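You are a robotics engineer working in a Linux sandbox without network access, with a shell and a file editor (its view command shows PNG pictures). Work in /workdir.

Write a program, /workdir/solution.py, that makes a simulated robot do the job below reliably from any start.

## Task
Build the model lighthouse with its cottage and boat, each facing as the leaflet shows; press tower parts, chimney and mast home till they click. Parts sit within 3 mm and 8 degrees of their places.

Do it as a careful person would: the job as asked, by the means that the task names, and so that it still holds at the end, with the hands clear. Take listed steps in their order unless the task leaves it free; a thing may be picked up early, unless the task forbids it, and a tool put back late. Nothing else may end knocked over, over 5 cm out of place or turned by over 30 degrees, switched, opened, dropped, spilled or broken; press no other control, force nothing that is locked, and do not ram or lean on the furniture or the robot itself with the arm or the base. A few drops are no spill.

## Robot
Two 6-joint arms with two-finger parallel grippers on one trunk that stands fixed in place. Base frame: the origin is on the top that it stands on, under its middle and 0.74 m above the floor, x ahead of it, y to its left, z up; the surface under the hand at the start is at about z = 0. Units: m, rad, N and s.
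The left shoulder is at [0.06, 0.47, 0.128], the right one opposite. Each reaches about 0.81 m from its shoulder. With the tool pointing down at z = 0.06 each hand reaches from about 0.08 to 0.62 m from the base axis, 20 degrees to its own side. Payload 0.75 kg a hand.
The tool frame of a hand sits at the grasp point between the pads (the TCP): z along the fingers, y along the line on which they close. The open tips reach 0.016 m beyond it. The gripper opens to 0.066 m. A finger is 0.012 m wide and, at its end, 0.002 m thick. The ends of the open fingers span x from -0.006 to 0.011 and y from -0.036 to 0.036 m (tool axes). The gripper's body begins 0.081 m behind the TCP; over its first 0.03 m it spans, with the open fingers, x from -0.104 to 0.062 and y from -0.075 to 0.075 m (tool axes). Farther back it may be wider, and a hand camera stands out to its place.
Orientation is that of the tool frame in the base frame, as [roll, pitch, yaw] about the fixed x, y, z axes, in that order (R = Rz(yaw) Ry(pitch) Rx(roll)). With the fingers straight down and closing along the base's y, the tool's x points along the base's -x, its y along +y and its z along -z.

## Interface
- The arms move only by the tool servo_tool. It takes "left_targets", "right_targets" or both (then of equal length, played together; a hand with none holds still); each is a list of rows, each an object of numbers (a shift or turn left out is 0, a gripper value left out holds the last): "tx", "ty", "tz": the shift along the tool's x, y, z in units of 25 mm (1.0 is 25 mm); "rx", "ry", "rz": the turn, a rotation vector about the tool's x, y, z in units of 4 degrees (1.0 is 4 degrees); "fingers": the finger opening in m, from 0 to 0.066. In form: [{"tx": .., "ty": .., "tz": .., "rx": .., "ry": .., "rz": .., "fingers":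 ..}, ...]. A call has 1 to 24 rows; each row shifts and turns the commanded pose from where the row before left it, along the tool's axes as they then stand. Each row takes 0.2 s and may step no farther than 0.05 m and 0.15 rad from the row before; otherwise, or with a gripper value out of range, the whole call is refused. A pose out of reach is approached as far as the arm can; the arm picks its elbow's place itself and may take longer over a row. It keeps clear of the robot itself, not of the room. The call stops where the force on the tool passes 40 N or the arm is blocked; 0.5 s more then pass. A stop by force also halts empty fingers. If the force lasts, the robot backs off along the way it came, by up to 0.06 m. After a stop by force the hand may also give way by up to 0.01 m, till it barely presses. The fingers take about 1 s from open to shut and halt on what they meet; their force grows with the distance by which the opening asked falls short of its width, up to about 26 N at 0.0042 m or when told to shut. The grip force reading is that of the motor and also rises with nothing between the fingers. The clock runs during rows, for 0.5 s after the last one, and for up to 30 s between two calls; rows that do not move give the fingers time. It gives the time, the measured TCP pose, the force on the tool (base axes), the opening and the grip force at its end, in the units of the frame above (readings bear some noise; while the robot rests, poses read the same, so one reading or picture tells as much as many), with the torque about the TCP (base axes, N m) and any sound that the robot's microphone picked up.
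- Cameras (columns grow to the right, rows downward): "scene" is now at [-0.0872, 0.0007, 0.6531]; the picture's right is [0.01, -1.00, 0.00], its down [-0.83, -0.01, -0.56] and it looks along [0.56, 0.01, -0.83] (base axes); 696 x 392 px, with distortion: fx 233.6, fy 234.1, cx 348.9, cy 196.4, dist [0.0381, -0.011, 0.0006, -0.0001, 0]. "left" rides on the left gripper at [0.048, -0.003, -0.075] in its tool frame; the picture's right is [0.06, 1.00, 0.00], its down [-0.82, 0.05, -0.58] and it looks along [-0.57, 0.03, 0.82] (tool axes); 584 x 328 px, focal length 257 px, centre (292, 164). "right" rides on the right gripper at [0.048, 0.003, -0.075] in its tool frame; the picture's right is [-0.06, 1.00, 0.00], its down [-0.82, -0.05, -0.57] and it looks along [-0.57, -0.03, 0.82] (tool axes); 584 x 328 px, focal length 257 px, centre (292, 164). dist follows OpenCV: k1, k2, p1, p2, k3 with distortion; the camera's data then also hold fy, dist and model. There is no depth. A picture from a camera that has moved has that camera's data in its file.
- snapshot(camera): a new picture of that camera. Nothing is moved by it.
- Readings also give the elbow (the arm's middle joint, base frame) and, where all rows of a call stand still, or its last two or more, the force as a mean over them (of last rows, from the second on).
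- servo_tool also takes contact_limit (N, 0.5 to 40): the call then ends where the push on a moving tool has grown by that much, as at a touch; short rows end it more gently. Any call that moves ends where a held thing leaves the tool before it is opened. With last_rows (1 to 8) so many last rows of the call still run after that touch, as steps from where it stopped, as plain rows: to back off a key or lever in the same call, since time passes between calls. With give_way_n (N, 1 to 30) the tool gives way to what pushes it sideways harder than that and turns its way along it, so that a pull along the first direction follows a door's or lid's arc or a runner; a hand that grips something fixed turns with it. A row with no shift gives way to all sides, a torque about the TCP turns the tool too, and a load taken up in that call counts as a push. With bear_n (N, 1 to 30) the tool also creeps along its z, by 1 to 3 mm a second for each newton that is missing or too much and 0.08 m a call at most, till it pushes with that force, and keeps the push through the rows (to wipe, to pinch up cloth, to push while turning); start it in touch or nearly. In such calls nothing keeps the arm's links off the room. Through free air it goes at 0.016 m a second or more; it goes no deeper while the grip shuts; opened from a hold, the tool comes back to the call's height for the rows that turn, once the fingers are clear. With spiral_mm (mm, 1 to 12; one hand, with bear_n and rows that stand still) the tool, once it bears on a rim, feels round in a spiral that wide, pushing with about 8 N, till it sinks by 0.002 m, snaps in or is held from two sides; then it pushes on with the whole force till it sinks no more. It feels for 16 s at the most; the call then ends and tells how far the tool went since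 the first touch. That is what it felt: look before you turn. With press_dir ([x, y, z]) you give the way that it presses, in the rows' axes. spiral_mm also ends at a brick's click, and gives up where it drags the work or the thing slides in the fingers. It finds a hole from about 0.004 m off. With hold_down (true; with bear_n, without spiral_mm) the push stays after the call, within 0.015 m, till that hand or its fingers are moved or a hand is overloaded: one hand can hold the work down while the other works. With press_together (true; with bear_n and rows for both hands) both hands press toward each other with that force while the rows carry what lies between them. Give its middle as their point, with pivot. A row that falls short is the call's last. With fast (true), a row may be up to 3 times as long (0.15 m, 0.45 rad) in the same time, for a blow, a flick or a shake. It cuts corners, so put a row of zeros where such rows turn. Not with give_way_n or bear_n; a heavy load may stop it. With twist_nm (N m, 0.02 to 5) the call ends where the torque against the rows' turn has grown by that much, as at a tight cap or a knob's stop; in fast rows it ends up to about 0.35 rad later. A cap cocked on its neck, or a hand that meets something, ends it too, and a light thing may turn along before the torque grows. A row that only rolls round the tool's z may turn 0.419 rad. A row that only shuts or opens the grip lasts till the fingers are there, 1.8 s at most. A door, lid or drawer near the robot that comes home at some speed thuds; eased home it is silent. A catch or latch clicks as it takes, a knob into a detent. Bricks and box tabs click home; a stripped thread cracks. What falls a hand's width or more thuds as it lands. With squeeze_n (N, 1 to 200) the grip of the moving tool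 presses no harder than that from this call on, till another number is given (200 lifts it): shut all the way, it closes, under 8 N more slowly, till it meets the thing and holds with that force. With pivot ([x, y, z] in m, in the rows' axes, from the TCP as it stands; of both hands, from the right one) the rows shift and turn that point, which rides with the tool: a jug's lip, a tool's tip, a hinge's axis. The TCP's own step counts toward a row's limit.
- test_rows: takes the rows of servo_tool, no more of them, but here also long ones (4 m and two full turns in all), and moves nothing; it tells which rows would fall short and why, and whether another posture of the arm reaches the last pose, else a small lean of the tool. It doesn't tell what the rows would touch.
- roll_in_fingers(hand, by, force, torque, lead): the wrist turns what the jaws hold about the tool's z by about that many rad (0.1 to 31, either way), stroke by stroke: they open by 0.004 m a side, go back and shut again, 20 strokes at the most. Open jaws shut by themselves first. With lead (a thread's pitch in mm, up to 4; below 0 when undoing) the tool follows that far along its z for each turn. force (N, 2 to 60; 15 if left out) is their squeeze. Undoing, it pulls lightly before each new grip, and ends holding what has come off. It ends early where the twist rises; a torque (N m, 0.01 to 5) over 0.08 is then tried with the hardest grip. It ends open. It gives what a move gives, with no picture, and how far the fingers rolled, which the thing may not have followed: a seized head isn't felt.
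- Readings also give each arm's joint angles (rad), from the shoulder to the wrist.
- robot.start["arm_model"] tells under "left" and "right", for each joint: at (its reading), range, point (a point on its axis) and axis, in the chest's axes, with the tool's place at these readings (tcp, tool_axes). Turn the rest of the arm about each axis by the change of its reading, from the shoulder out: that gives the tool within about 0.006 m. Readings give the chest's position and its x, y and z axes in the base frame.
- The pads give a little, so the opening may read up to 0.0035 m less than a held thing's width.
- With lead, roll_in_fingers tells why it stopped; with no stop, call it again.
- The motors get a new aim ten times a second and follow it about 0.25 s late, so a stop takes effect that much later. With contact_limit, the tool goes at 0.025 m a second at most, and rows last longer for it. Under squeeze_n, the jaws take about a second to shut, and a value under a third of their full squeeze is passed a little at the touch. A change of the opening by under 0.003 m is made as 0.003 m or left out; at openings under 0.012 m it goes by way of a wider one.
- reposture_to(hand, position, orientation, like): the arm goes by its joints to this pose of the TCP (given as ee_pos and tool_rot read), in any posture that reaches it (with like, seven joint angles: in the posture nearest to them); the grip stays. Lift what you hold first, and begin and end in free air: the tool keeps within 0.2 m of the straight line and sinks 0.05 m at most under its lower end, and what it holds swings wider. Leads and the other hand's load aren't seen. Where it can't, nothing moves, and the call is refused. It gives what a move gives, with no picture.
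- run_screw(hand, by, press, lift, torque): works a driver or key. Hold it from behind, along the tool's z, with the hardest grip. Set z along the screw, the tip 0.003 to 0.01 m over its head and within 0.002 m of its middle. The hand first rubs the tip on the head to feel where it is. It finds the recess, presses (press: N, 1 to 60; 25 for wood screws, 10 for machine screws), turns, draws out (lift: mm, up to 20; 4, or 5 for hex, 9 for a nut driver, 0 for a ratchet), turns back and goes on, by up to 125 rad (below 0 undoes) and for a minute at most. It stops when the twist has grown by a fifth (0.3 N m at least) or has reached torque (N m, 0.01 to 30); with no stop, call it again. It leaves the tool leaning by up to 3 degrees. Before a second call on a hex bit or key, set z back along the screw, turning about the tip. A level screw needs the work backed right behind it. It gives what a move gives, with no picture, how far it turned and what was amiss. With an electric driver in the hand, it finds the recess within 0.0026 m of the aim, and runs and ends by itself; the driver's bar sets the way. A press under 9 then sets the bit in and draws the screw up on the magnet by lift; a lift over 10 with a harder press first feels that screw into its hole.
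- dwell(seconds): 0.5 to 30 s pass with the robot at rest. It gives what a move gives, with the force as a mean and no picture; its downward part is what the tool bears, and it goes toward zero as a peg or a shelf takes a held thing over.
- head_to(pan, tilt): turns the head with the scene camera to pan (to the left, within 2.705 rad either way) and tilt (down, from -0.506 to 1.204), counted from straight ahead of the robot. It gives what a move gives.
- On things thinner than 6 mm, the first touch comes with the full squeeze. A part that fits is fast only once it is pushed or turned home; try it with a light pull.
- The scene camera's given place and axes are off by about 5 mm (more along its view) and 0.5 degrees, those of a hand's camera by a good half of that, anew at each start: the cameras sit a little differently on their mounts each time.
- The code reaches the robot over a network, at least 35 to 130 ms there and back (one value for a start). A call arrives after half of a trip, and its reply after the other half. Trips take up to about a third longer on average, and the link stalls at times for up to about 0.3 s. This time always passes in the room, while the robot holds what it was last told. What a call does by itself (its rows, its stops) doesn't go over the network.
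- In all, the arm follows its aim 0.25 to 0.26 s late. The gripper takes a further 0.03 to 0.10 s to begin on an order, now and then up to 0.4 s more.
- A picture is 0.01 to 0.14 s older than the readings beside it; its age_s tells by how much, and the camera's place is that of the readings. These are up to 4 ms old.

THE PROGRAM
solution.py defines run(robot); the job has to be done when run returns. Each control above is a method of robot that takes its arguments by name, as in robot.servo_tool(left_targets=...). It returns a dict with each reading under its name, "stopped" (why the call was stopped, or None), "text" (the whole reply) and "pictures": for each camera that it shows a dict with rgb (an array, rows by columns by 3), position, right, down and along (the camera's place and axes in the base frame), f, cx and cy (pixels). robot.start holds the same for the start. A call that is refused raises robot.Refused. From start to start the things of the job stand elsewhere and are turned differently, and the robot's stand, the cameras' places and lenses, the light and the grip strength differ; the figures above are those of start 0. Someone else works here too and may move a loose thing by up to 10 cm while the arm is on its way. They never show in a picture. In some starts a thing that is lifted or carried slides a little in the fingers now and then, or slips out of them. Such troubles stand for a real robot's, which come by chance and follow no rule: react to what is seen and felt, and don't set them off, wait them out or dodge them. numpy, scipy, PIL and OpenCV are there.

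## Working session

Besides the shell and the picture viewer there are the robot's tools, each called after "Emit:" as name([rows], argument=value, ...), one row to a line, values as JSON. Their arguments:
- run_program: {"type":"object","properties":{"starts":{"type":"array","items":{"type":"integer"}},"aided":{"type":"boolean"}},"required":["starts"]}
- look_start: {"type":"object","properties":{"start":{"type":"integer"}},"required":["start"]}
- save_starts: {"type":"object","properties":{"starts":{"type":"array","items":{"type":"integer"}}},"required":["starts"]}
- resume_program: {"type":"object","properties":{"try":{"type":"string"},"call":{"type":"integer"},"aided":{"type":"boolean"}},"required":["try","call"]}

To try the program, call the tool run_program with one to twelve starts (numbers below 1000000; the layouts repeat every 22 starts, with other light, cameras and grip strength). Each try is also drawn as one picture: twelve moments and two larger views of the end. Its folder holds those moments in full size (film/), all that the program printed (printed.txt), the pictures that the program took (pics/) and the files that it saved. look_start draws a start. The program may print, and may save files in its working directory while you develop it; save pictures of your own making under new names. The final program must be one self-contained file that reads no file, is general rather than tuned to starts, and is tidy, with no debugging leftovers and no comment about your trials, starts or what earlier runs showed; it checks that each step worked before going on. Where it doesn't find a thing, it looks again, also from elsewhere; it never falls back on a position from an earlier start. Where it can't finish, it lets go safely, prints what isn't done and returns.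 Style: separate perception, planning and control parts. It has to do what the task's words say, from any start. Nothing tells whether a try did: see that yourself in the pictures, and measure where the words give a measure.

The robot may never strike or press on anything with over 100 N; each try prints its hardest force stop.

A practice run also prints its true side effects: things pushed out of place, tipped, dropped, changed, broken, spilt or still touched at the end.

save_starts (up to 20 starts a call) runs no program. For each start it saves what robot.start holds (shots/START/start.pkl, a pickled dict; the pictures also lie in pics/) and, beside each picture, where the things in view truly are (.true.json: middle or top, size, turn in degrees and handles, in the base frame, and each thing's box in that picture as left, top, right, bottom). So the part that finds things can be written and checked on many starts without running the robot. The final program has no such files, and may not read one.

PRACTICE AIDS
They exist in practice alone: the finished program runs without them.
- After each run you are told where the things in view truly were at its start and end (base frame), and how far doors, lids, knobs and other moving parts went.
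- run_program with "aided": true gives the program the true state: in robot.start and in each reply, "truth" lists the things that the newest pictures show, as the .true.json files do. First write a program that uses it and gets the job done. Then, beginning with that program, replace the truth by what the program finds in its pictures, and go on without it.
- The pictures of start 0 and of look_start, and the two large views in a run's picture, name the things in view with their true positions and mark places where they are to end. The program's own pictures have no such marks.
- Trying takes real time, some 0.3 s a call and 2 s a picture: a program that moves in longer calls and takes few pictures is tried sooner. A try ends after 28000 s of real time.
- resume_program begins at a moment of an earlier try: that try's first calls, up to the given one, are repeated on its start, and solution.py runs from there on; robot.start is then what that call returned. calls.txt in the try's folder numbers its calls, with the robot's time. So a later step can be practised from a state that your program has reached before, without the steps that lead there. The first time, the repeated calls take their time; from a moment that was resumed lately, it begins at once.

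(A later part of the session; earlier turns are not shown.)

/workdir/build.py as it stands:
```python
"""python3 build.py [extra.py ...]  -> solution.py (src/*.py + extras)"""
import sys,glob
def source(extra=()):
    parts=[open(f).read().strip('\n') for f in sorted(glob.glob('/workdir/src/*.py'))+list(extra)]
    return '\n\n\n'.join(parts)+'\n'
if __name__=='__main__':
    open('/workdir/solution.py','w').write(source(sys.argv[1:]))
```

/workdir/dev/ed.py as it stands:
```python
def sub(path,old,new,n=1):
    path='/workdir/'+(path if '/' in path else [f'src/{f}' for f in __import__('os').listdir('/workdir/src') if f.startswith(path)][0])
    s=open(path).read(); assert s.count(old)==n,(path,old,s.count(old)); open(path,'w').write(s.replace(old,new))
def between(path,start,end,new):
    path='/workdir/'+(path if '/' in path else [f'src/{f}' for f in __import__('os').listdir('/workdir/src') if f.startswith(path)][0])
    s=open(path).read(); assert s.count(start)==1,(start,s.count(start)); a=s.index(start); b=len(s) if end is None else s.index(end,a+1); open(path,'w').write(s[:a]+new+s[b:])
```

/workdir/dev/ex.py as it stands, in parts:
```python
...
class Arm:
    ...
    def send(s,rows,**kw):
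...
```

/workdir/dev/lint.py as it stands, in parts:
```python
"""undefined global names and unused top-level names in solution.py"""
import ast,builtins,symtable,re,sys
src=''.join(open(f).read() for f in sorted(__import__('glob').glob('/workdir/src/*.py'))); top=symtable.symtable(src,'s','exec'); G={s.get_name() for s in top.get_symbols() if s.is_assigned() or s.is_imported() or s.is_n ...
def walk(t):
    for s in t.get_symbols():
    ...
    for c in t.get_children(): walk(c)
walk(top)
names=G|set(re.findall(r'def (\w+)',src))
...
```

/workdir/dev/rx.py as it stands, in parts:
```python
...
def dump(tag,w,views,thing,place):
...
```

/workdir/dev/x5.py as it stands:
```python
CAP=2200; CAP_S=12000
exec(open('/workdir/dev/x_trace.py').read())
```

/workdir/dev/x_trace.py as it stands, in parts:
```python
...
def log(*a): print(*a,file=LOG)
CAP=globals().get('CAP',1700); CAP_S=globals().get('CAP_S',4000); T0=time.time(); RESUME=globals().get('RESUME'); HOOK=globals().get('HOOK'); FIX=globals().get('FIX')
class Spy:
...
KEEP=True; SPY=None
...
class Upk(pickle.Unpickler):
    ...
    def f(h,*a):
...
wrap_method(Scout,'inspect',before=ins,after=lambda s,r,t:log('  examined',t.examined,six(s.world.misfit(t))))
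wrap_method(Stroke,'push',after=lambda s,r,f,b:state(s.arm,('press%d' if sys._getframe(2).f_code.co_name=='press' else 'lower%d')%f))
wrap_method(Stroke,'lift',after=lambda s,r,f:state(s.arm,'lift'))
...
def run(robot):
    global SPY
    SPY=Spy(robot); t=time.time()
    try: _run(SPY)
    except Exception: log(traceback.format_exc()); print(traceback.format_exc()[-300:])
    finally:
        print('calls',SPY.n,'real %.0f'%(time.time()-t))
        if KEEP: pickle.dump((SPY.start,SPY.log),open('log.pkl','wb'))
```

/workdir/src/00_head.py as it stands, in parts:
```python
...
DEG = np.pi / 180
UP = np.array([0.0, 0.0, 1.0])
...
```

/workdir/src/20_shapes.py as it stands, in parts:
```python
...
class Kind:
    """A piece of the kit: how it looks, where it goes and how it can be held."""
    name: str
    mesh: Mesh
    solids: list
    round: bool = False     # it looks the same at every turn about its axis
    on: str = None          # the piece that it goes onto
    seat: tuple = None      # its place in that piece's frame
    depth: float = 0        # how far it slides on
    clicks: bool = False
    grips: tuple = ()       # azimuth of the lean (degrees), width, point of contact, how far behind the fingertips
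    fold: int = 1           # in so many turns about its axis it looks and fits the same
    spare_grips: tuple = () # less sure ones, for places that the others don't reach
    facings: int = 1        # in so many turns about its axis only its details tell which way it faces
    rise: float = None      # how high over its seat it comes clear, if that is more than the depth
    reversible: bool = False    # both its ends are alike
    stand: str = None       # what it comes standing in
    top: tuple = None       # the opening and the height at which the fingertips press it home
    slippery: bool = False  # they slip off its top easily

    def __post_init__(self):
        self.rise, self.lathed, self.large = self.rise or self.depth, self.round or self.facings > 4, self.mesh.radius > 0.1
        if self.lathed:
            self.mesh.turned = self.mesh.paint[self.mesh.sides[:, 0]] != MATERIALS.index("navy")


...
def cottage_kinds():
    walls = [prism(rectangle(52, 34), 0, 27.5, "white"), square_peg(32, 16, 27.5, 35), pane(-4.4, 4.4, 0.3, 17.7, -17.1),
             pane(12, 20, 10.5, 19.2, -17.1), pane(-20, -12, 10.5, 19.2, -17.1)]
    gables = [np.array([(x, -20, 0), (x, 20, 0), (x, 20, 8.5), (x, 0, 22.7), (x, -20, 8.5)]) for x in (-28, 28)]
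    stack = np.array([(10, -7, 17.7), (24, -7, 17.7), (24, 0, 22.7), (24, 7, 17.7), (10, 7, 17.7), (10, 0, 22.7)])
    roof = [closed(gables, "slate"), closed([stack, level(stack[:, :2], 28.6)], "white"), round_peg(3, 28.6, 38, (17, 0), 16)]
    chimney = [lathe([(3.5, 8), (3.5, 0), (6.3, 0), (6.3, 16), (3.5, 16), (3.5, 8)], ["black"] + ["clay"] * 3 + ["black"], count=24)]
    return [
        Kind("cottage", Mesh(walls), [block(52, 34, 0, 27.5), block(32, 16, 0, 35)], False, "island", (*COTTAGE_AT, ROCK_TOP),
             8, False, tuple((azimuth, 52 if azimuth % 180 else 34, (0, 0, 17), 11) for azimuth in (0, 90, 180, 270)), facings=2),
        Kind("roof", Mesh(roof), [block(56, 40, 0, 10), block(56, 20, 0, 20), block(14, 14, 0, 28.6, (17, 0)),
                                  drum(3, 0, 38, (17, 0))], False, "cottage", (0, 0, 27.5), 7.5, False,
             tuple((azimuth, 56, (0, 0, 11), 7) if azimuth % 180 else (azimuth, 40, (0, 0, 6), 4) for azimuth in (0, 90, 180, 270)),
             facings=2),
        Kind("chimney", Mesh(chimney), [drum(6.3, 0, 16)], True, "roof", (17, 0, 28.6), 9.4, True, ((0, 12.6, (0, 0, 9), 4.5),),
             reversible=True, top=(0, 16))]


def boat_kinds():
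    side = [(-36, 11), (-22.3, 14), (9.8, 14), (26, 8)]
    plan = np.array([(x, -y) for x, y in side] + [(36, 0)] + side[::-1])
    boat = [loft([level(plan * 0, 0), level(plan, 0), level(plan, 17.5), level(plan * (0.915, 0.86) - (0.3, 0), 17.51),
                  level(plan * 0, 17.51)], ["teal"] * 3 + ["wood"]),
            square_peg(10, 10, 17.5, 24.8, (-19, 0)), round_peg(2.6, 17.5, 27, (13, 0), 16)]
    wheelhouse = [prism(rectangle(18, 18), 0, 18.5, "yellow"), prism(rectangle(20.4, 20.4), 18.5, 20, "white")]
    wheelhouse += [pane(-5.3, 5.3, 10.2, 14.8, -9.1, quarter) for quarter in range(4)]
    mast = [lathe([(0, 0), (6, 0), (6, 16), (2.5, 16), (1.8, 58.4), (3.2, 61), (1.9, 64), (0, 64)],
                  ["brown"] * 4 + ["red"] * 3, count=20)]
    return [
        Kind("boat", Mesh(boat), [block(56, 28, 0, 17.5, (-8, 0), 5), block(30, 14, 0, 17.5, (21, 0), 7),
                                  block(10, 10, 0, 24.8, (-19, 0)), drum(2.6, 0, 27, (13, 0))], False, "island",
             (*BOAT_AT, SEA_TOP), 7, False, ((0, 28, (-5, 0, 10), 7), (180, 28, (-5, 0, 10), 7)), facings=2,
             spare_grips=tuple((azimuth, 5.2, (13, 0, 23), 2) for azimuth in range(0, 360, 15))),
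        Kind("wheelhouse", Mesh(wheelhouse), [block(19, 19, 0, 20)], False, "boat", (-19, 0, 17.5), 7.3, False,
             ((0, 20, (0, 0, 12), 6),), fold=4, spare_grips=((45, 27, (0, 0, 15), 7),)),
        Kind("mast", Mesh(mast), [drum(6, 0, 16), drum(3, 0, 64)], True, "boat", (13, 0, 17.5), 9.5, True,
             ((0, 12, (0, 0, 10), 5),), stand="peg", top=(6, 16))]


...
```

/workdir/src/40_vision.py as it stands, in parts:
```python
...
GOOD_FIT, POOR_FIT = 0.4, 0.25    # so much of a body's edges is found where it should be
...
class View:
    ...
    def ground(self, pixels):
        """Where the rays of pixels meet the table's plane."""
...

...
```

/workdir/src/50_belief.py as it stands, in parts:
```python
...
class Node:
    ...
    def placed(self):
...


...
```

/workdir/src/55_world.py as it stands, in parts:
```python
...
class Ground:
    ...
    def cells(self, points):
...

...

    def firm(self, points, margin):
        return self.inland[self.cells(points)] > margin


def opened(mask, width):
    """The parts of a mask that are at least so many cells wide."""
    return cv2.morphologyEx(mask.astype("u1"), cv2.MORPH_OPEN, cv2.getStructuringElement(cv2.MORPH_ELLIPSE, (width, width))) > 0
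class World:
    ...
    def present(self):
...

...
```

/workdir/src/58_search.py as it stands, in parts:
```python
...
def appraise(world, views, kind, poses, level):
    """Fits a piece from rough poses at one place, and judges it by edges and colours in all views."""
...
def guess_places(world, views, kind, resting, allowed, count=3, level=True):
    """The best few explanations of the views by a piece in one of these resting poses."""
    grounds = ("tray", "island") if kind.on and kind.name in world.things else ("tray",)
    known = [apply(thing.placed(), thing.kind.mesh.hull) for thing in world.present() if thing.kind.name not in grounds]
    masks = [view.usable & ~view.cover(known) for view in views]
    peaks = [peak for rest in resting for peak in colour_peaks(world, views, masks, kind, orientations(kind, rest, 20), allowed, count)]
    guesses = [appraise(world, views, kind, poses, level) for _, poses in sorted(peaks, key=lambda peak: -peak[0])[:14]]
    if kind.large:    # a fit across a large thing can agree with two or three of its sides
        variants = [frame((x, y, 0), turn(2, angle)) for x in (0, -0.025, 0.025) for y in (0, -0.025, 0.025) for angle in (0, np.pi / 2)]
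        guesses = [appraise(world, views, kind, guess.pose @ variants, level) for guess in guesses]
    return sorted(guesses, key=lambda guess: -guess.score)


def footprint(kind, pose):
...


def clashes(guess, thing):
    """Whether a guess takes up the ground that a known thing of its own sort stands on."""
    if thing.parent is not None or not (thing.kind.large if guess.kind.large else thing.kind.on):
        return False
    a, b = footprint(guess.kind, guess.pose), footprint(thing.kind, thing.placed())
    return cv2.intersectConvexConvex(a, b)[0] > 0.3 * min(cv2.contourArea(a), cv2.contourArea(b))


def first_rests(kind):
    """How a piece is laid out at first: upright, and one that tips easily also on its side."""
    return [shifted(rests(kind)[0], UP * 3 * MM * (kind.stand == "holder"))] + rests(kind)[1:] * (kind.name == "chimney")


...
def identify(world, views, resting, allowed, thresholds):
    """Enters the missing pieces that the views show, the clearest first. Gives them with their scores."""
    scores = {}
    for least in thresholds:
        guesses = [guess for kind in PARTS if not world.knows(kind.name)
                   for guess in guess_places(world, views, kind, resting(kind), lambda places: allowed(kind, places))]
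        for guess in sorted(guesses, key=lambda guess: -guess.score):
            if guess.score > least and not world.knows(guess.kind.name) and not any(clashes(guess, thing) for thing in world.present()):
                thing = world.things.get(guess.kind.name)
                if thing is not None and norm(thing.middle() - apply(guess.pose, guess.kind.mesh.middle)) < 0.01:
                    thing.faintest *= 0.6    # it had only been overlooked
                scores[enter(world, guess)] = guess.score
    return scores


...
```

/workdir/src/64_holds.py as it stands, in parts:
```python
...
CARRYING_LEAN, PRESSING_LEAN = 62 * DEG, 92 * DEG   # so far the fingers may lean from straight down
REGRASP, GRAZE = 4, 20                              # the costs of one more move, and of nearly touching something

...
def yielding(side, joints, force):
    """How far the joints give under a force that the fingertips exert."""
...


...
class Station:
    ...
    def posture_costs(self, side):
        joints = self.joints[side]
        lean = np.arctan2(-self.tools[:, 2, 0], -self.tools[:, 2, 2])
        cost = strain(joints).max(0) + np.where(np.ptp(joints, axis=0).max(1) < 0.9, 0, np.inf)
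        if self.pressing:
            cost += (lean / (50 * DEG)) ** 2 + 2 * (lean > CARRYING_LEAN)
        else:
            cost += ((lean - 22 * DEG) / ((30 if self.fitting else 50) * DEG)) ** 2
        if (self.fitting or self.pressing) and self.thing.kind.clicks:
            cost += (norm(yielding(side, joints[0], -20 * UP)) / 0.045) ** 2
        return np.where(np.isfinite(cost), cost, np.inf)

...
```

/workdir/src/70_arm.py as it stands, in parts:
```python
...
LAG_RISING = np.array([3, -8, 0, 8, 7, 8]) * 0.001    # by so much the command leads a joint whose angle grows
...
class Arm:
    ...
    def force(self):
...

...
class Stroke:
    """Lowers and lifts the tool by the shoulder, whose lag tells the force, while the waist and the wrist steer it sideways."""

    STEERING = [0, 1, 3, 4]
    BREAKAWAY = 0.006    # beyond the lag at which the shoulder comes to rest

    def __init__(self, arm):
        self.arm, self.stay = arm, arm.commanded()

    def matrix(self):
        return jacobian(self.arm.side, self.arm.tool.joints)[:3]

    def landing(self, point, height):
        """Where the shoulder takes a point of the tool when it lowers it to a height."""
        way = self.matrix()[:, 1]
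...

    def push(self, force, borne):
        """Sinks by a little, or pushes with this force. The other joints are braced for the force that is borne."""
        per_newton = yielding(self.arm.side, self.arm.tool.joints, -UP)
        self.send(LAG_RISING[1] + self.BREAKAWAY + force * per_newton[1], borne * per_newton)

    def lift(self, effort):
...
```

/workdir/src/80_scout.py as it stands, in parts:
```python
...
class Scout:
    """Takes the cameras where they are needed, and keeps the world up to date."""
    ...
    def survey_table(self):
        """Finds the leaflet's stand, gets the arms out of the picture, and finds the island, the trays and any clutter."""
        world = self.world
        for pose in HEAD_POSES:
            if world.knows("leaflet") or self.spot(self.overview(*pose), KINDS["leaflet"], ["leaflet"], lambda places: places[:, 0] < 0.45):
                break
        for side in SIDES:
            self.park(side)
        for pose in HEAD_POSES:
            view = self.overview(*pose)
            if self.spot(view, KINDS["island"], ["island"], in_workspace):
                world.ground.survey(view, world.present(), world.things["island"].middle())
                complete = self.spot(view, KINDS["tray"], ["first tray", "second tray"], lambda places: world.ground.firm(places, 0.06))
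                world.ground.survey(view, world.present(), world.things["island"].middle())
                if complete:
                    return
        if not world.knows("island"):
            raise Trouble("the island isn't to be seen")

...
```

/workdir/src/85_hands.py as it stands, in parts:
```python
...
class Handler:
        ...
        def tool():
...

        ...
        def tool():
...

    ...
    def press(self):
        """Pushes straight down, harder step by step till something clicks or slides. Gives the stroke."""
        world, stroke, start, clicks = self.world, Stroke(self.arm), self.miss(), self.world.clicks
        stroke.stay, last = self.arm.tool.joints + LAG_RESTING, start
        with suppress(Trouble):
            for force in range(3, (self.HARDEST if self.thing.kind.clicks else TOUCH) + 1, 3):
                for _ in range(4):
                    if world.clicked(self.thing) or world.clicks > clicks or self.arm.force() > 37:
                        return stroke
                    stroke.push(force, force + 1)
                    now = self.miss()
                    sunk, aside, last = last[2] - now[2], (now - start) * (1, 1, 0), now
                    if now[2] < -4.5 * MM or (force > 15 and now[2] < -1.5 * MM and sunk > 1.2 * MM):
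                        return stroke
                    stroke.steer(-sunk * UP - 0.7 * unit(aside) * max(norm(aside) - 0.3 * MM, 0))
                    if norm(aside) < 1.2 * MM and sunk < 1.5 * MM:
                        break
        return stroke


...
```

```bash
cd /workdir && cat src/60_room.py src/50_belief.py; grep -n "def in_workspace" -A6 src/*.py; grep -n "^WORKSPACE" src/*.py
```

```text
# ======================================================================================
# Planning: what is in the way
# ======================================================================================

FAR = 0.04    # wider gaps aren't told apart
LEEWAY = np.array([0.1, 0.07, 0.1, 0.2, 0.08, 0.2])    # plans keep so far from the limits of the joints if they can

# Balls that fill the links of an arm: x, y, z and radius
UPPER_BALLS = np.array([(0, 0, z, 28) for z in (100, 140, 180, 220, 255)] + [(0, 0, 290, 48), (60, 0, 300, 56)]) * MM
FORE_BALLS = np.array([(0, 0, 55, 45), (0, 0, 105, 34), (0, 0, 150, 34), (0, 0, 200, 38), (0, 0, 250, 38), (0, 0, 300, 42)]) * MM
HAND_BALLS = np.array([(0, 0, -165, 40), (0, 0, -130, 40), (-82, 0, -115, 32), (-50, 0, -122, 30)] + [
    (x, y * side, z, radius) for x, y, z, radius in ((46, 9, -90, 20), (0, 22, -105, 32), (0, 57, -98, 26))
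    for side in (1, -1)]) * MM
FINGER_BALLS = np.array([(2.5 + x * side, y, z, radius) for side in (1, -1) for x, y, z, radius in (
    (5, 1, 15, 1), (5, 2, 9, 2.5), (5.5, 3.5, 0, 4), (6, 5.5, -12, 6), (7, 8, -27, 9), (8, 11, -45, 12), (8, 14, -65, 16))]) * MM


def hand_balls(opening):
    finger = FINGER_BALLS + (0, opening / 2, 0, 0)
    return np.vstack([HAND_BALLS, finger, finger * (1, -1, 1, 1)])


@lru_cache
def piece_balls(kind):
    points = kind.mesh.scatter(50)[0]
    return np.c_[points, np.full(len(points), 0.15 * kind.mesh.radius)]


def carried(pose, balls):
    centres = apply(pose, balls[:, :3])
    return np.concatenate([centres, np.broadcast_to(balls[:, 3:], centres.shape[:-1] + (1,))], -1)


def arm_balls(tool, joints, hand):
    """The balls of an arm at these joint readings; hand are those that ride with the tool."""
    return np.concatenate([carried(link, balls) for link, balls in zip(tool.links_at(joints), (UPPER_BALLS, FORE_BALLS, hand))], -2)


def arm_solids(tool):
    upper, fore, hand = tool.links_at(tool.joints)
    return [block(70, 90, 0, 335, pose=upper), block(84, 100, -45, 340, radius=40, pose=fore),
            block(170, 150, -170, -70, (-20, 0), 40, hand), block(40, 100, -70, 18, pose=hand)]


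class Room:
    """Everything that one arm has to keep clear of."""

    def __init__(self, world, without=(), arm=None):
        self.ground, self.groups = world.ground, []
        for thing in world.present():
            if thing not in without:
                self.add([(thing.placed() @ pose, half, radius) for pose, half, radius in thing.kind.solids])
        for shoulder in SHOULDER.values():
            self.add([drum(110, 0, 90, shoulder[:2] / MM)])
        self.add([block(400, 500, 0, 900, (-180, 0))])
        if arm is not None:
            self.add(arm_solids(world.tools[arm]))

    def add(self, solids):
        middles = np.array([pose[:3, 3] for pose, _, _ in solids])
        extents = np.array([np.abs(pose[:3, :3]) @ half for pose, half, _ in solids])
        self.groups.append(((middles - extents).min(0), (middles + extents).max(0),
                            [(inverse(pose), half, radius) for pose, half, radius in solids]))

    def gaps(self, balls):
        """How far each ball is from the nearest obstacle."""
        points, radii = balls[..., :3].reshape(-1, 3), balls[..., 3].ravel()
        distances = np.minimum(self.ground.distance(points), FAR + radii)
        lows, highs = points.T - distances, points.T + distances
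        for low, high, solids in self.groups:
            near = np.flatnonzero(((highs > low[:, None]) & (lows < high[:, None])).all(0))
            for to_solid, half, radius in solids if len(near) else ():
                outside = np.abs(apply(to_solid, points[near])) - half
                beside = norm(np.maximum(outside[:, :2] + radius, 0)) - radius
                distances[near] = np.minimum(distances[near], np.hypot(np.maximum(beside, 0), np.maximum(outside[:, 2], 0)))
        return (distances - radii).reshape(balls.shape[:-1])


def riding_balls(world, side):
    """The balls of a hand as it is now, and of what it holds."""
    held = [carried(thing.pose, piece_balls(thing.kind)) for thing in world.held(side)]
    return np.vstack([hand_balls(world.openings[side]), *held])


def shortfall(value, wanted, span):
    return (np.maximum(wanted - value, 0) / span) ** 2


def strain(joints):
    """How awkward a posture is; infinite where it is beyond the limits."""
    cost = (shortfall(joints[..., 2], 0.95, 0.3) + shortfall(joints[..., 4], 0.65, 0.25) + shortfall(-joints[..., 4], -1.7, 0.3)
            + 0.15 * joints[..., 3] ** 2 + 0.05 * joints[..., 5] ** 2
            + shortfall(np.minimum(joints - LOWEST, HIGHEST - joints), LEEWAY, LEEWAY / 5).sum(-1))
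    return np.where(within_range(joints), cost, np.inf)


# ======================================================================================
# Planning: paths
# ======================================================================================

TRAVEL = np.array([0.5, 0.5, 0.4, 0.2, 0.2, 0.1])    # about so far the hand moves with each radian of a joint


def between(start, end, step=0.012):
    return np.linspace(start, end, int(np.abs(end - start) @ TRAVEL / step) + 2)


def plan_path(world, side, goal, margin=0.02):
    """Joint angles to go through to reach the goal. The margin is kept except close to both ends."""
    tool, room, hand = world.tools[side], Room(world, world.held(side), OTHER[side]), riding_balls(world, side)
    ends = arm_balls(tool, np.array([tool.joints, goal]), hand)
    end_gaps = room.gaps(ends)

    def free(path):
        balls = arm_balls(tool, path, hand)
        needed = (end_gaps[:, None] + 0.25 * norm(balls[..., :3] - ends[:, None, :, :3])).min(0)
        return (room.gaps(balls) > np.minimum(needed, margin) - 2 * MM).all(1)

    if free(between(tool.joints, goal)).all():
        return [goal]
    random = np.random.default_rng(0)
    for scatter in (0.5, 1, 2):
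        nodes = tool.joints + np.clip(random.uniform(-0.3, 1.3, (150, 1)), 0, 1) * (goal - tool.joints)
        nodes += scatter * random.random((150, 1)) * random.normal((0, -0.6, 0.2, 0, 0, 0), (0.25, 0.4, 0.5, 0.3, 0.4, 0.2), (150, 6))
        nodes = np.vstack([tool.joints, goal, nodes[within_range(nodes) & free(nodes)][:70]])
        lengths, checked = norm((nodes[:, None] - nodes) * TRAVEL) + 0.03, set()
        for _ in range(400):
            total, next_node = dijkstra(lengths, indices=1, return_predecessors=True)
            if np.isinf(total[0]):
                break
            route = [0]
            while route[-1] != 1:
                route.append(next_node[route[-1]])
            for a, b in zip(route, route[1:]):
                if (a, b) not in checked and not free(between(nodes[a], nodes[b])).all():
                    lengths[a, b] = lengths[b, a] = np.inf
                    break
                checked.add((a, b))
            else:
                return list(nodes[route[1:]])
    if margin > 0.008:
        return plan_path(world, side, goal, margin / 2)
    raise Trouble(f"there is no free path for the {side} arm")


# ======================================================================================
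# Planning: viewpoints
# ======================================================================================

CLEAR_RAY = np.array([-0.42, 0, 0.907])    # in the tool frame: along it the hand's camera looks out between open fingertips


def plan_view(world, sides, target, distance, merit, margin=0.025):
    """The arm and the joint angles for a look at a target; merit rates lines of sight. None if there is no way."""
    azimuths, leans = np.meshgrid(np.arange(0, 360, 15) * DEG, np.arange(-40, 56, 7.5) * DEG)
    rotations = np.tile(leaning(azimuths.ravel(), leans.ravel()), (3, 1, 1))
    scales = np.repeat([1, 1.25, 1.6], azimuths.size)
    sights = rotations @ CLEAR_RAY
    eyes = target - sights * (distance * scales)[:, None]
    best = (np.inf, None)
    for side in sides:
        tool, room = world.tools[side], Room(world, world.held(side), OTHER[side] if world.held(OTHER[side]) else None)
        joints = tool.joints_for(frame(eyes - rotations @ world.mounts[side][:3, 3], rotations))
        cost = 0.3 * strain(joints) + 2 * (scales - 1) - merit(sights) + 0.5 * norm((joints - tool.joints) * TRAVEL)
        fit = np.flatnonzero(np.isfinite(cost))
        if len(fit):
            clear = room.gaps(arm_balls(tool, joints[fit], riding_balls(world, side))).min(1) > margin
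            line = np.linspace(eyes[fit], target - sights[fit] * 0.06, 16, axis=1)
            hidden = room.gaps(np.pad(line, ((0, 0), (0, 0), (0, 1)), constant_values=0.008)).min(1) < 0
            cost = np.where(clear, cost[fit] + 3 * hidden, np.inf)
            if cost.min() < best[0]:
                best = (cost.min(), (side, joints[fit[cost.argmin()]]))
    return best[1]
# ======================================================================================
# Perception: the joint estimate of arms, cameras and things
# ======================================================================================

class Belief:
    """A Kalman filter over small corrections to everything that is only roughly known."""

    def __init__(self):
        self.covariance = np.zeros((0, 0))
        self.owners = []

    def enrol(self, owner, covariance):
        """Gives an owner its slots in the state."""
        start = len(self.covariance)
        self.covariance = np.pad(self.covariance, (0, len(covariance)))
        self.owners.append(owner)
        owner.slots = slice(start, start + len(covariance))
        self.reset(owner.slots, covariance)

    def reset(self, slots, covariance):
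        self.covariance[slots] = self.covariance[:, slots] = 0
        self.covariance[slots, slots] = covariance

    def locate(self, node):
        """The pose of a node in the base frame, and how it depends on the state."""
        pose, own = node.local()
        matrix = np.zeros((6, len(self.covariance)))
        matrix[:, node.slots] = own
        if node.parent is None:
            return pose, matrix
        above, inherited = self.locate(node.parent)
        axes = above[:3, :3]
        return above @ pose, lever(axes @ pose[:3, 3]) @ inherited + np.kron(np.eye(2), axes) @ matrix

    def relative(self, node, other):
        """The pose of a node, and how its place relative to another depends on the state."""
        pose, matrix = self.locate(node)
        if other is not None:
            base, base_matrix = self.locate(other)
            matrix = matrix - lever(pose[:3, 3] - base[:3, 3]) @ base_matrix
        return pose, matrix

    def doubt(self, node, other=None):
        matrix = self.relative(node, other)[1]
        return matrix @ self.covariance @ matrix.T

    def absorb(self, matrix, prior, step, information):
        """Takes in a fit that moved a relative pose with this prior by step."""
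        gain = np.linalg.solve(prior, matrix @ self.covariance).T
        shrink = prior - np.linalg.inv(np.linalg.inv(prior) + information)
        self.covariance = self.covariance - gain @ shrink @ gain.T
        self.covariance = (self.covariance + self.covariance.T) / 2
        change = gain @ step
        for owner in self.owners:
            owner.correct(change[owner.slots])

    def measure(self, node, other, pose, information):
        """Takes in that a node has this pose, judged from the other node, in the ways that the information covers."""
        now, matrix = self.relative(node, other)
        prior = matrix @ self.covariance @ matrix.T + spread(0.02 * MM, 0.01 * DEG)
        step = np.linalg.solve(np.linalg.inv(prior) + information, information @ difference(pose, now))
        self.absorb(matrix, prior, step, information)

    def attach(self, node, parent, noise):
        """Hangs a node on another parent where it stands, adding noise given in the base frame."""
        pose, matrix = self.relative(node, parent)
        above = np.eye(4) if parent is None else self.locate(parent)[0]
        back = np.kron(np.eye(2), above[:3, :3].T)
        change = np.eye(len(self.covariance))
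        change[node.slots] = back @ matrix
        self.covariance = change @ self.covariance @ change.T
        self.covariance[node.slots, node.slots] += back @ noise @ back.T
        node.parent, node.pose = parent, inverse(above) @ pose


class Node:
    """A rigid frame with a pose in its parent's frame, or in the base frame."""

    def __init__(self, belief, pose, covariance, parent=None):
        self.pose, self.parent = pose, parent
        belief.enrol(self, covariance)

    def local(self):
        return self.pose, np.eye(6)

    def correct(self, change):
        self.pose = nudge(self.pose, change)

    def placed(self):
        return self.local()[0] if self.parent is None else self.parent.placed() @ self.pose


class Thing(Node):
    def __init__(self, belief, name, kind, pose, covariance):
        super().__init__(belief, pose, covariance)
        self.name, self.kind = name, kind
        self.lost = False        # it isn't where it was
        self.examined = False    # how it lies has been seen from close by
        self.faced = False       # it stood upright then, and it was clear which way it faces
        self.suspect = False     # it was left at its place, but not as it should be
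        self.home = False        # it has been seen to sit in its place
        self.faintest = POOR_FIT / (1 + kind.mesh.clear)    # a fit that is worse than this means that it isn't there

    def known(self):
        return not self.lost and (not isinstance(self.parent, Thing) or self.parent.known())

    def middle(self):
        return apply(self.placed(), self.kind.mesh.middle)

    def upright(self):
        return self.placed()[2, 2] > 0.97


class Tool(Node):
    """Where an arm's tool truly is: its readings corrected by joint offsets, a shifted and tilted base,
    and a small local error that fades as the arm moves on."""

    PRIOR = np.diag(np.r_[np.array([1.5, 1.2, 1.5, 4.5, 3, 3]) * DEG, [7 * MM] * 3, [0.5 * DEG] * 2] ** 2)
    LOCAL = spread(0.6 * MM, 0.15 * DEG)

    def __init__(self, belief, side, joints):
        self.belief, self.side, self.joints, self.parent = belief, side, joints, None
        self.errors = np.zeros(17)
        belief.enrol(self, np.pad(self.PRIOR, (0, 6)) + np.pad(self.LOCAL, (11, 0)))

    def correct(self, change):
        self.errors = self.errors + change

    def base(self):
        return nudge(frame(SHOULDER[self.side]), np.r_[self.errors[6:11], 0]) @ frame(-SHOULDER[self.side])

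    def links_at(self, joints):
        base = self.base()
        upper, fore, tool = (base @ link for link in links(self.side, joints + self.errors[:6]))
        return upper, fore, frame(tool[..., :3, 3] + self.errors[11:14], cv2.Rodrigues(self.errors[14:])[0] @ tool[..., :3, :3])

    def at(self, joints):
        return self.links_at(joints)[2]

    def joints_for(self, pose):
        """The joint readings at which the tool truly has this pose."""
        pose = frame(pose[..., :3, 3] - self.errors[11:14], cv2.Rodrigues(-self.errors[14:])[0] @ pose[..., :3, :3])
        return backward(self.side, inverse(self.base()) @ pose) - self.errors[:6]

    def local(self):
        pose = self.at(self.joints)
        return pose, np.c_[jacobian(self.side, self.joints + self.errors[:6]),
                           lever(pose[:3, 3] - SHOULDER[self.side])[:, :5], np.eye(6)]

    def note(self, joints):
        """Takes a new reading."""
        kept = np.exp(-norm((joints - self.joints) * (1, 1, 1, 0.4, 0.6, 0.3)) / 0.4)
        slots, covariance = slice(self.slots.stop - 6, self.slots.stop), self.belief.covariance
        self.joints = joints
        self.errors[11:] *= kept
        covariance[slots] *= kept
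        covariance[:, slots] *= kept
        covariance[slots, slots] += (1 - kept ** 2) * self.LOCAL
src/40_vision.py:202:def in_workspace(points):
src/40_vision.py-203-    return (np.abs(points[..., :2] - WORKSPACE[0]) < WORKSPACE[1]).all(-1)
src/40_vision.py-204-
src/40_vision.py-205-
src/40_vision.py-206-def ground_grid(step):
src/40_vision.py-207-    (x, y), (depth, width) = WORKSPACE
src/40_vision.py-208-    return np.mgrid[x - depth:x + depth:step, y - width:y + width:step, 0:1].reshape(3, -1).T
src/40_vision.py:5:WORKSPACE = np.array([(0.43, 0), (0.37, 0.62)])    # the middle and the half sizes of the ground that the arms work on
```

```bash
cd /workdir && for s in 0 7 8 10 11; do python3 dev/sm.py 032_start$s | grep -E "^#|chimney|mast"; done; python3 dev/sm.py 029_start | grep -E "^#|chimney|mast"; ls runs/032_start8/ck*; ls -la runs/033_start15 | head -20
```

```text
# 032_start0
  851 examine chimney   0.78 0.84 True err[0.4 0.1 -1.2] tilt 90/90
  858 chimney L50 > -29 x10 p27 
  1021 inspect chimney   True [-0.5 0.5 0.4 | 0.4 -0.5 -0.0]
  1029 press again chimney  
  1029 chimney L30 top x1 p18  snap
  1066 inspect chimney   True [0.0 -0.0 0.0 | -0.0 -0.0 0.0] [0.0 -0.0 0.0 | -0.0 -0.0 0.0]
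  1422 mast L30 > 30 x1 p9  snap
  1478 inspect mast   False [0.0 -0.0 0.0 | -0.0 0.0 0.0] [0.0 -0.0 0.0 | -0.0 0.0 0.0]
# 032_start7
  997 examine chimney   0.61 0.77 True err[-2.3 -2.1 0.7] tilt 90/87
  1004 chimney L42 pinch > DOWN 43  
  1058 examine chimney   0.73 0.75 True err[-3.5 1.8 -0.8] tilt 90/90
  1065 chimney L-40 > 50 x1 p9  snap
  1123 inspect chimney   False [-0.0 -0.0 0.0 | -0.0 0.0 -0.0] [-0.0 -0.0 0.0 | -0.0 0.0 -0.0]
  1321 mast L20 > 20 x1 p18  snap
  1374 inspect mast   False [0.0 0.0 0.0 | -0.0 0.0 -0.0] [0.0 0.0 0.0 | -0.0 0.0 -0.0]
# 032_start8
  1276 examine chimney   0.85 0.87 True err[-0.9 0.8 -1.4] tilt 90/90
  1284 chimney L-30 > 60 x1 p30 
  1349 inspect chimney   True [0.5 0.2 1.4 | 0.7 -0.1 0.0]
  1358 press again chimney  
  1358 chimney R21 top x1 p39 
  1401 inspect chimney   wwr@1405:.09 True [0.6 -0.0 1.7 | 1.4 -1.4 -0.0] [0.6 -0.0 1.7 | 1.4 -1.4 -0.0] owed 1
  1408 press again chimney  
  1408 chimney R20 x0 p30  [0.0 -0.0 -0.0 | 0.0 -0.0 0.0] owed 1
  1447 press again chimney  
  1447 chimney R20 top x1 p36  [0.0 -0.0 -0.0 | -0.0 -0.0 0.0] owed 1
  1618 mast L25 > 24 x1 p18  snap
  1678 inspect mast   False [0.0 -0.0 -0.0 | 0.0 0.0 -0.0] [0.0 -0.0 -0.0 | 0.0 0.0 -0.0]
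# 032_start10
  41 examine mast   0.42 0.42 False
  54 search ['mast']  
  57 examine mast   0.72 True err[1.0 2.3 -0.3] tilt 0/0
  994 examine chimney   0.76 0.78 True err[1.2 -1.9 -1.2] tilt 90/90
  1000 chimney L50 pinch > DOWN 50  
  1046 examine chimney   0.67 0.72 True err[-1.7 -0.2 1.5] tilt 90/87
  1054 chimney L-47 > 40 x2 p18  snap
  1119 inspect chimney   False [-0.0 0.0 -0.0 | 0.0 0.0 -0.0] [-0.0 0.0 -0.0 | 0.0 0.0 -0.0]
  1312 mast L30 > 31 x1 p21  snap
  1373 inspect mast   False [0.0 0.0 -0.0 | 0.0 0.0 -0.0] [0.0 0.0 -0.0 | 0.0 0.0 -0.0]
# 032_start11
  905 examine chimney   0.83 0.87 True err[0.8 1.4 -1.6] tilt 90/90
  912 chimney L-30 > 60 x1 p30 
  973 inspect chimney   True [-0.5 0.1 1.4 | -0.6 -0.4 0.0]
  980 press again chimney  
  980 chimney L26 top x1 p30  [T1013 stopped in row 1 (left hand): the force on the tool passed its limit a]
  1020 inspect chimney   True [0.1 -0.0 1.7 | -1.1 -0.3 0.0] [0.1 -0.0 1.7 | -1.1 -0.3 0.0] owed 1
  1027 press again chimney  
  1027 chimney L25 x0 p18  snap [-0.0 0.0 0.0 | 0.0 0.0 -0.0]
  1195 mast L30 > 30 x1 p30  snap pop
  1255 inspect mast   True [-0.2 0.5 1.8 | 0.3 0.0 -0.0]
  1262 press again mast  
  1262 mast L30 top x1 p33  snap
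  1305 inspect mast   True [0.0 0.0 0.0 | -0.0 -0.0 0.0] [0.0 0.0 0.0 | -0.0 -0.0 0.0]
# 029_start1
  932 examine chimney   0.75 0.75 True err[-1.2 0.5 -1.3] tilt 90/90
  940 chimney L-40 > 50 x2 p27  [0.5 -0.3 1.1 | -0.0 0.4 -0.0] owed 1
  1011 press again chimney 30  
  1011 chimney L20 x0 p30  [0.5 -0.3 0.5 | -0.2 0.2 -0.0] owed 1
  1052 press again chimney 33  
  1052 chimney L20 x0 p33  [0.6 -0.1 0.5 | -0.3 0.4 -0.0] owed 1
  1208 mast L25 > 26 x1 p21  snap [0.3 -0.0 -0.0 | 0.8 1.0 -0.0]
# 029_start2
  698 examine chimney   0.71 0.78 True err[0.7 1.4 -0.4] tilt 90/90
  705 chimney L-40 > 58 x2 p27  snap [0.3 -0.3 -1.2 | 7.2 16.8 0.0]
  928 mast L30 > 30 x1 p15  snap [0.2 0.1 0.1 | 0.2 0.5 0.0]
# 029_start3
# 029_start5
  1045 examine chimney   0.81 0.83 True err[-0.4 1.0 -1.1] tilt 90/90
  1052 chimney L35 > DOWN 35  
  1105 examine chimney   0.80 0.80 True err[-0.9 0.7 -0.0] tilt 90/90
  1113 chimney L-45 > 45 x1 p15  snap [0.3 0.1 0.4 | 0.1 -0.4 -0.0]
  1476 mast L25 > 25 x1 p21  [0.1 -0.1 0.8 | 0.1 0.2 -0.0] owed 1
  1531 press again mast 30  
  1531 mast L30 x0 p24  [0.4 0.0 1.0 | -0.0 0.2 -0.0] owed 1
  1567 press again mast 33  
  1567 mast L30 x0 p21  snap [0.2 0.2 0.3 | -0.4 -0.1 -0.0]
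runs/032_start8/ck0038.pkl
runs/032_start8/ck0093.pkl
runs/032_start8/ck0148.pkl
runs/032_start8/ck0208.pkl
runs/032_start8/ck0213.pkl
runs/032_start8/ck0277.pkl
runs/032_start8/ck0319.pkl
runs/032_start8/ck0366.pkl
runs/032_start8/ck0408.pkl
runs/032_start8/ck0414.pkl
runs/032_start8/ck0437.pkl
runs/032_start8/ck0460.pkl
runs/032_start8/ck0483.pkl
runs/032_start8/ck0506.pkl
runs/032_start8/ck0569.pkl
runs/032_start8/ck0615.pkl
runs/032_start8/ck0664.pkl
runs/032_start8/ck0696.pkl
runs/032_start8/ck0770.pkl
runs/032_start8/ck0779.pkl
runs/032_start8/ck0795.pkl
runs/032_start8/ck0821.pkl
runs/032_start8/ck0842.pkl
runs/032_start8/ck0898.pkl
runs/032_start8/ck0946.pkl
runs/032_start8/ck0993.pkl
runs/032_start8/ck1036.pkl
runs/032_start8/ck1089.pkl
runs/032_start8/ck1142.pkl
runs/032_start8/ck1153.pkl
runs/032_start8/ck1209.pkl
runs/032_start8/ck1267.pkl
runs/032_start8/ck1276.pkl
runs/032_start8/ck1349.pkl
runs/032_start8/ck1401.pkl
runs/032_start8/ck1486.pkl
runs/032_start8/ck1543.pkl
runs/032_start8/ck1555.pkl
runs/032_start8/ck1608.pkl
runs/032_start8/ck1618.pkl
runs/032_start8/ck1678.pkl
total 12
drwxr-xr-x  3 agent agent 4096 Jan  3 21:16 .
drwxr-xr-x 57 agent agent 4096 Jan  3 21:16 ..
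drwxr-xr-x  2 agent agent 4096 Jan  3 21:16 pics
```

```bash
cd /workdir && cat > /tmp/e1.py <<'EOF'
from ed import *
# survey tolerance
sub('55','''    def firm(self, points, margin):
        return self.inland[self.cells(points)] > margin
''','''    def firm(self, points, margin):
        return self.inland[self.cells(points)] > margin

    def far_edge(self):
        return np.flatnonzero(self.inland.any(1))[-1] * self.CELL + self.low[0]
''')
sub('80','''lambda places: world.ground.firm(places, 0.06))''','''lambda places: places[:, 0] < world.ground.far_edge() - 0.08)''')
sub('58','''        guesses = [appraise(world, views, kind, guess.pose @ variants, level) for guess in guesses]
''','''        free = [[pose for pose in guess.pose @ variants if not taken(world, kind, pose)] for guess in guesses]
        guesses = [appraise(world, views, kind, poses, level) for poses in free if poses]
''')
between('58','def clashes(guess, thing):','def first_rests','''def taken(world, kind, pose):
    """Whether a known thing of a piece's own sort stands on the ground that the piece would take up."""
    own = footprint(kind, pose)
    others = [footprint(thing.kind, thing.placed()) for thing in world.present()
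              if thing.parent is None and (thing.kind.large if kind.large else thing.kind.on)]
    return any(cv2.intersectConvexConvex(own, other)[0] > (0.06 if kind.large else 0.3) * min(cv2.contourArea(own), cv2.contourArea(other))
               for other in others)


''')
sub('58','''not any(clashes(guess, thing) for thing in world.present())''','''not taken(world, guess.kind, guess.pose)''')
sub('80','''not any(clashes(guess, thing) for thing in world.present())''','''not taken(world, kind, guess.pose)''')
# small presses
sub('20','''reversible=True, top=(0, 16))]''','''reversible=True, top=(8, 16), wobbly=True)]''')
sub('20','''stand="peg", top=(6, 16))]''','''stand="peg", top=(6, 16), wobbly=True)]''')
sub('20','''    slippery: bool = False  # they slip off its top easily
''','''    slippery: bool = False  # they slip off its top easily
    wobbly: bool = False    # it can tilt on its peg, but clicks only when upright
''')
sub('70','''    def push(self, force, borne):
        """Sinks by a little, or pushes with this force. The other joints are braced for the force that is borne."""
        per_newton = yielding(self.arm.side, self.arm.tool.joints, -UP)
        self.send(LAG_RISING[1] + self.BREAKAWAY + force * per_newton[1], borne * per_newton)
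''','''    def push(self, force, borne, sway=0):
        """Sinks by a little, or pushes with this force. The other joints are braced for the force that is borne."""
        per_newton = yielding(self.arm.side, self.arm.tool.joints, -UP)
        self.send(LAG_RISING[1] + self.BREAKAWAY + force * per_newton[1], borne * per_newton + sway * self.SWAY)
''')
sub('70','''    BREAKAWAY = 0.006    # beyond the lag at which the shoulder comes to rest
''','''    BREAKAWAY = 0.006    # beyond the lag at which the shoulder comes to rest
    SWAY = np.array([0, 0, 0, 0, 0.013, 0])    # enough to rock a small piece under the fingertips
''')
sub('85','''stroke.push(force, force + 1)''','''stroke.push(force, force + 1, (-1) ** force * (self.thing.kind.wobbly and force > 9))''')
sub('64','''            cost += ((lean - 22 * DEG) / ((30 if self.fitting else 50) * DEG)) ** 2
''','''            cost += ((lean - 22 * DEG) / ((30 if self.fitting else 50) * DEG)) ** 2
            cost += 5 * self.fitting * np.exp(-((lean - BLIND_LEAN) / (15 * DEG)) ** 2)
''')
sub('64','''REGRASP, GRAZE = 4, 20 ''','''BLIND_LEAN = -25 * DEG                              # at this lean the camera looks along a held piece and misses its tilt
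REGRASP, GRAZE = 4, 20 ''')
sub('dev/x_trace.py',"after=lambda s,r,f,b:","after=lambda s,r,f,b,*a:")
sub('dev/x_trace.py',"""        if KEEP: pickle.dump((SPY.start,SPY.log),open('log.pkl','wb'))""","""        if KEEP:
            b=pickle.dumps((SPY.start,SPY.log))
            for i in range(0,len(b),35000000): open('log.pk%02d'%(i//35000000),'wb').write(b[i:i+35000000])""")
EOF
PYTHONPATH=dev python3 /tmp/e1.py; grep -l "log.pkl" dev/*.py dev/*.sh | tr '\n' ' '; grep -n "log.pkl" dev/t47.py dev/t53.py dev/rx.py dev/lib.py dev/t61.py; grep -l clashes dev/*.py; df -h /workdir | tail -1; du -sh runs; python3 build.py; python3 dev/lint.py
```

```text
dev/ex.py dev/rect.py dev/replay.py dev/rp.py dev/rx.py dev/shapes.py dev/t12.py dev/t28.py dev/t29.py dev/t30.py dev/t31.py dev/t32.py dev/t33.py dev/t34.py dev/t35.py dev/t38.py dev/t45.py dev/t47.py dev/t54.py dev/t6.py dev/t61.py dev/t7.py dev/t8.py dev/x_common.py dev/x_spy.py dev/t47.py:4:start,L=pickle.load(open(f'/workdir/runs/{run}/log.pkl','rb')); L=[l for l in L if l[2] is not None]; last=None
dev/rx.py:6:START,LOGS=pickle.load(open(f'/workdir/runs/{run_}/log.pkl','rb'))
dev/t61.py:7:        st,log=pickle.load(open(f'/workdir/runs/{a}/log.pkl','rb')); R=[r for n,k,r in log if r and n=='snapshot' and k['camera']=='scene']; pic=R[1]['pictures']['scene']; tr=[t for r in [st]+R for t in r.get('truth') or []]
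/dev/vda        252G  3.3G   78G   5% /
1.1G	runs
unused wrap
unused heading
lines 2774 longest 150
```

```bash
cd /workdir && cat > dev/ll.py <<'EOF'
import pickle,glob
def load_log(run): return pickle.loads(b''.join(open(f,'rb').read() for f in sorted(glob.glob(f'/workdir/runs/{run}/log.pk*'))))
EOF
for f in dev/t47.py dev/rx.py dev/t61.py; do sed -i -E "s#pickle.load\(open\(f'/workdir/runs/\{([a-z_]+)\}/log.pkl','rb'\)\)#__import__('ll').load_log(\1)#" $f; done; cat dev/t47.py; cat dev/pl.sh; cat dev/t53.py; cat dev/lib.py | head -40
cat > dev/x9.py <<'EOF'
RESUME=('032_start8',1349); CAP=1600; CAP_S=1800
def FIX(job):
    for t in job.world.things.values(): t.faced=False; t.faintest=POOR_FIT/(1+t.kind.mesh.clear)
    pend=job.pending
    job.__class__.pending=lambda s,f=job.__class__.pending:[k for k in f(s) if k.name=='chimney']
    Scout.review=lambda s:0
exec(open('/workdir/dev/x_trace.py').read())
EOF
python3 build.py dev/x9.py; export OMP_NUM_THREADS=1 OPENBLAS_NUM_THREADS=1; (python3 dev/t61.py pics/b.png 110 121 128 118 122 115 > /tmp/t61.txt 2>&1 &)
```

```text
"""truth of some things per call. usage: t47.py run a b name..."""
exec(open('/workdir/dev/lib.py').read())
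run,a,b=sys.argv[1],int(sys.argv[2]),int(sys.argv[3]); base=int(os.environ.get('BASE',0))
start,L=__import__('ll').load_log(run); L=[l for l in L if l[2] is not None]; last=None
for i in range(a,b+1):
    r=L[i-1-base][2]; T={TRUE.get(t['name']):t for t in r.get('truth') or []}
    s=' | '.join('%s %d %d z%d-%d /%d @%d'%(n[:5],*(np.array(T[n]['centre'][:2])*1e3).round(),*(np.array(T[n]['foot_top_z'])*1e3).round(),T[n]['tilt'],T[n]['yaw']) for n in sys.argv[4:] if n in T)
    if s!=last: print(i,s,r.get('heard') or '')
    last=s
#!/bin/bash
# pl.sh run from to : compact log lines
awk -v a=$2 -v b=$3 '{n=($1=="look"||$1=="=="||$1=="!!"||$1=="TROUBLE")?$2:$1; if(n+0>0) cur=n+0; if(cur>=a&&cur<=b) print}' /workdir/runs/$1/log.txt | sed -e 's/^ *//' -e 's/e\[[^]]*\] //' | cut -c1-${4:-110}
exec(open('/workdir/dev/lib.py').read())
# t53 run n n n : overlay pictures side by side
run=sys.argv[1]; sheet([cv2.imread(f'/workdir/runs/{run}/v{int(n):04d}.jpg') for n in sys.argv[2:]],2)
"""loads src/*.py for offline work"""
import sys,glob,pickle,json,time,os
for _f in sorted(glob.glob('/workdir/src/*.py')): exec(compile(open(_f).read(),_f,'exec'))
exec(compile(open('/workdir/dev/aid.py').read(),'/workdir/dev/aid.py','exec'))
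class Upk(pickle.Unpickler):
    def persistent_load(s,p):
        a,b=p.split(':'); return KINDS[b] if a=='kind' else None if a=='robot' else globals()[b]
def ck(run,n):
    f=min(glob.glob(f'/workdir/runs/{run}/ck*.pkl'),key=lambda f:abs(int(f[-8:-4])-n)); return Upk(open(f,'rb')).load()
def lean_of(T): return np.degrees(np.arctan2(-T[...,2,0],-T[...,2,2]))
def describe(st):
    out=''
    for ph in range(2):
        for side in SIDES:
            c=st.costs[side]; ok=np.isfinite(c)
            if ok.any(): i=c.argmin(); out+=' %s %s n%d best %.0f lean %d az %d%s;'%('chk' if ph else 'ik',side[0],ok.sum(),c[i],lean_of(st.tools[i]),np.degrees(heading(st.tools[i]))+180,'' if st.holds[st.hold[i]].exact else ' pinch')
        if not ph: st.check()
    return out
def plot(w,spots=(),name='/workdir/pics/a.png',s=700):
    g=w.ground; X,Y=np.mgrid[0.9:0.0:-1/s,0.75:-0.75:-1/s]; P=np.c_[X.ravel(),Y.ravel(),0*X.ravel()]
    im=np.where(g.firm(P,0)[:,None],np.where((g.room[g.cells(P)]==0)[:,None],(200,120,120),(200,220,240)),(90,90,90)).reshape(*X.shape,3).astype('u1')
    px=lambda p:np.c_[(0.75-p[:,1])*s,(0.9-p[:,0])*s].astype('i4')
    for t in w.present(): cv2.polylines(im,[cv2.convexHull(px(apply(t.placed(),t.kind.mesh.hull)))],True,(0,0,0),1)
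    for sh in SHOULDER.values():
        for r in(.65,.72): cv2.circle(im,tuple(px(sh[None])[0].tolist()),int(r*s),(0,160,0),1)
    for i,p in enumerate(spots): c=tuple(px(p[None])[0].tolist()); cv2.circle(im,c,3,(0,0,255),-1); cv2.putText(im,str(i),c,0,.4,(0,0,255),1)
    return im
```

Emit:
resume_program(try="032_start8", call=1349, aided=true)

```text
start 8: the program ran to its end; ended at 2145 s after 0 calls; force stops 0; side effects: none; picture: runs/035_start8/film.png
truly, at the start (base frame, m): model island middle [0.504, -0.027, 0.02], turned 179.0 degrees; model beacon middle [0.622, -0.345, 0.02], turned 87.0 degrees; model cottage middle [0.414, 0.214, 0.022], turned 68.0 degrees; cottage roof middle [0.424, 0.323, 0.023], turned -8.0 degrees; model fishing boat middle [0.547, 0.299, 0.018], turned -15.0 degrees; wheelhouse middle [0.477, 0.215, 0.014], turned 137.0 degrees; tower foot middle [0.43, -0.263, 0.028], turned 72.0 degrees; wide red tower ring middle [0.518, -0.423, 0.026], turned 87.0 degrees; wide white tower ring middle [0.62, -0.267, 0.026], turned 87.0 degrees; narrow red tower ring middle [0.517, -0.338, 0.026], turned 87.0 degrees; narrow white tower ring middle [0.618, -0.422, 0.026], turned 87.0 degrees; tower gallery middle [0.418, -0.418, 0.015], turned 87.0 degrees; lantern glass middle [0.422, -0.338, 0.023], turned 87.0 degrees; lantern dome middle [0.526, -0.258, 0.024], turned 87.0 degrees; model chimney middle [0.539, 0.074, 0.007], turned 28.0 degrees; model mast middle [0.64, 0.16, 0.036], turned 90.0 degrees
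truly, at the end (base frame, m): model island middle [0.504, -0.027, 0.02], turned 179.0 degrees; model cottage middle [0.477, -0.06, 0.047], turned 179.0 degrees; cottage roof middle [0.477, -0.06, 0.077], turned 179.0 degrees; model fishing boat middle [0.547, 0.299, 0.018], turned -15.0 degrees; wheelhouse middle [0.477, 0.215, 0.014], turned 137.0 degrees; tower foot middle [0.57, -0.047, 0.054], turned -180.0 degrees; wide red tower ring middle [0.57, -0.047, 0.09], turned 78.0 degrees; wide white tower ring middle [0.57, -0.047, 0.124], turned 78.0 degrees; narrow red tower ring middle [0.57, -0.047, 0.158], turned 29.0 degrees; narrow white tower ring middle [0.57, -0.047, 0.192], turned 46.0 degrees; tower gallery middle [0.57, -0.047, 0.216], turned -22.0 degrees; lantern glass middle [0.57, -0.047, 0.238], turned 158.0 degrees; lantern dome middle [0.57, -0.047, 0.27], turned -165.0 degrees; model chimney middle [0.461, -0.06, 0.096], turned 78.0 degrees; model mast middle [0.64, 0.16, 0.036], turned 90.0 degrees; lighthouse leaflet middle [0.222, -0.026, 0.133], turned 84.0 degrees
^^^^^^^^^^^^^^^^^^^^^^^^^^^^^^^^^^
  File "solution.py", line 2022, in follow
    self.send(commands[1:])
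    ~~~~~~~~~^^^^^^^^^^^^^^
  File "solution.py", line 1975, in send
    reply = self.robot.servo_tool(**{self.side + "_targets": rows})
  File "<string>", line 15, in call
SystemError: dev cap

calls 1349 real 0
```

```bash
cd /workdir && PYTHONPATH=dev python3 -c "
from ed import *
sub('dev/x_trace.py','''    global SPY
    SPY=Spy(robot); t=time.time()''','''    global SPY,T0
    SPY=Spy(robot); t=T0=time.time()''')" && python3 build.py dev/x9.py; cat /tmp/t61.txt
```

```text
110 L 0.33/999 0.00/999 | I 0.69/5 0.21/346 | T 0.68/999
121 L 0.00/999 0.00/999 | I 0.73/3 0.20/649 | T 0.64/999 0.37/999
128 L 0.00/999 0.00/999 | I 0.81/9 0.23/333 | T 0.64/999 0.62/999
118 L 0.00/999 0.00/999 | I 0.69/8 0.21/325 | T 0.57/999 0.55/999
122 L 0.68/999 0.27/999 | I 0.63/5 0.24/647 | T 0.60/999 0.47/999
115 L 0.72/999 0.00/999 | I 0.60/17 0.17/152 | T 0.53/999 0.51/999 0.47/999
```

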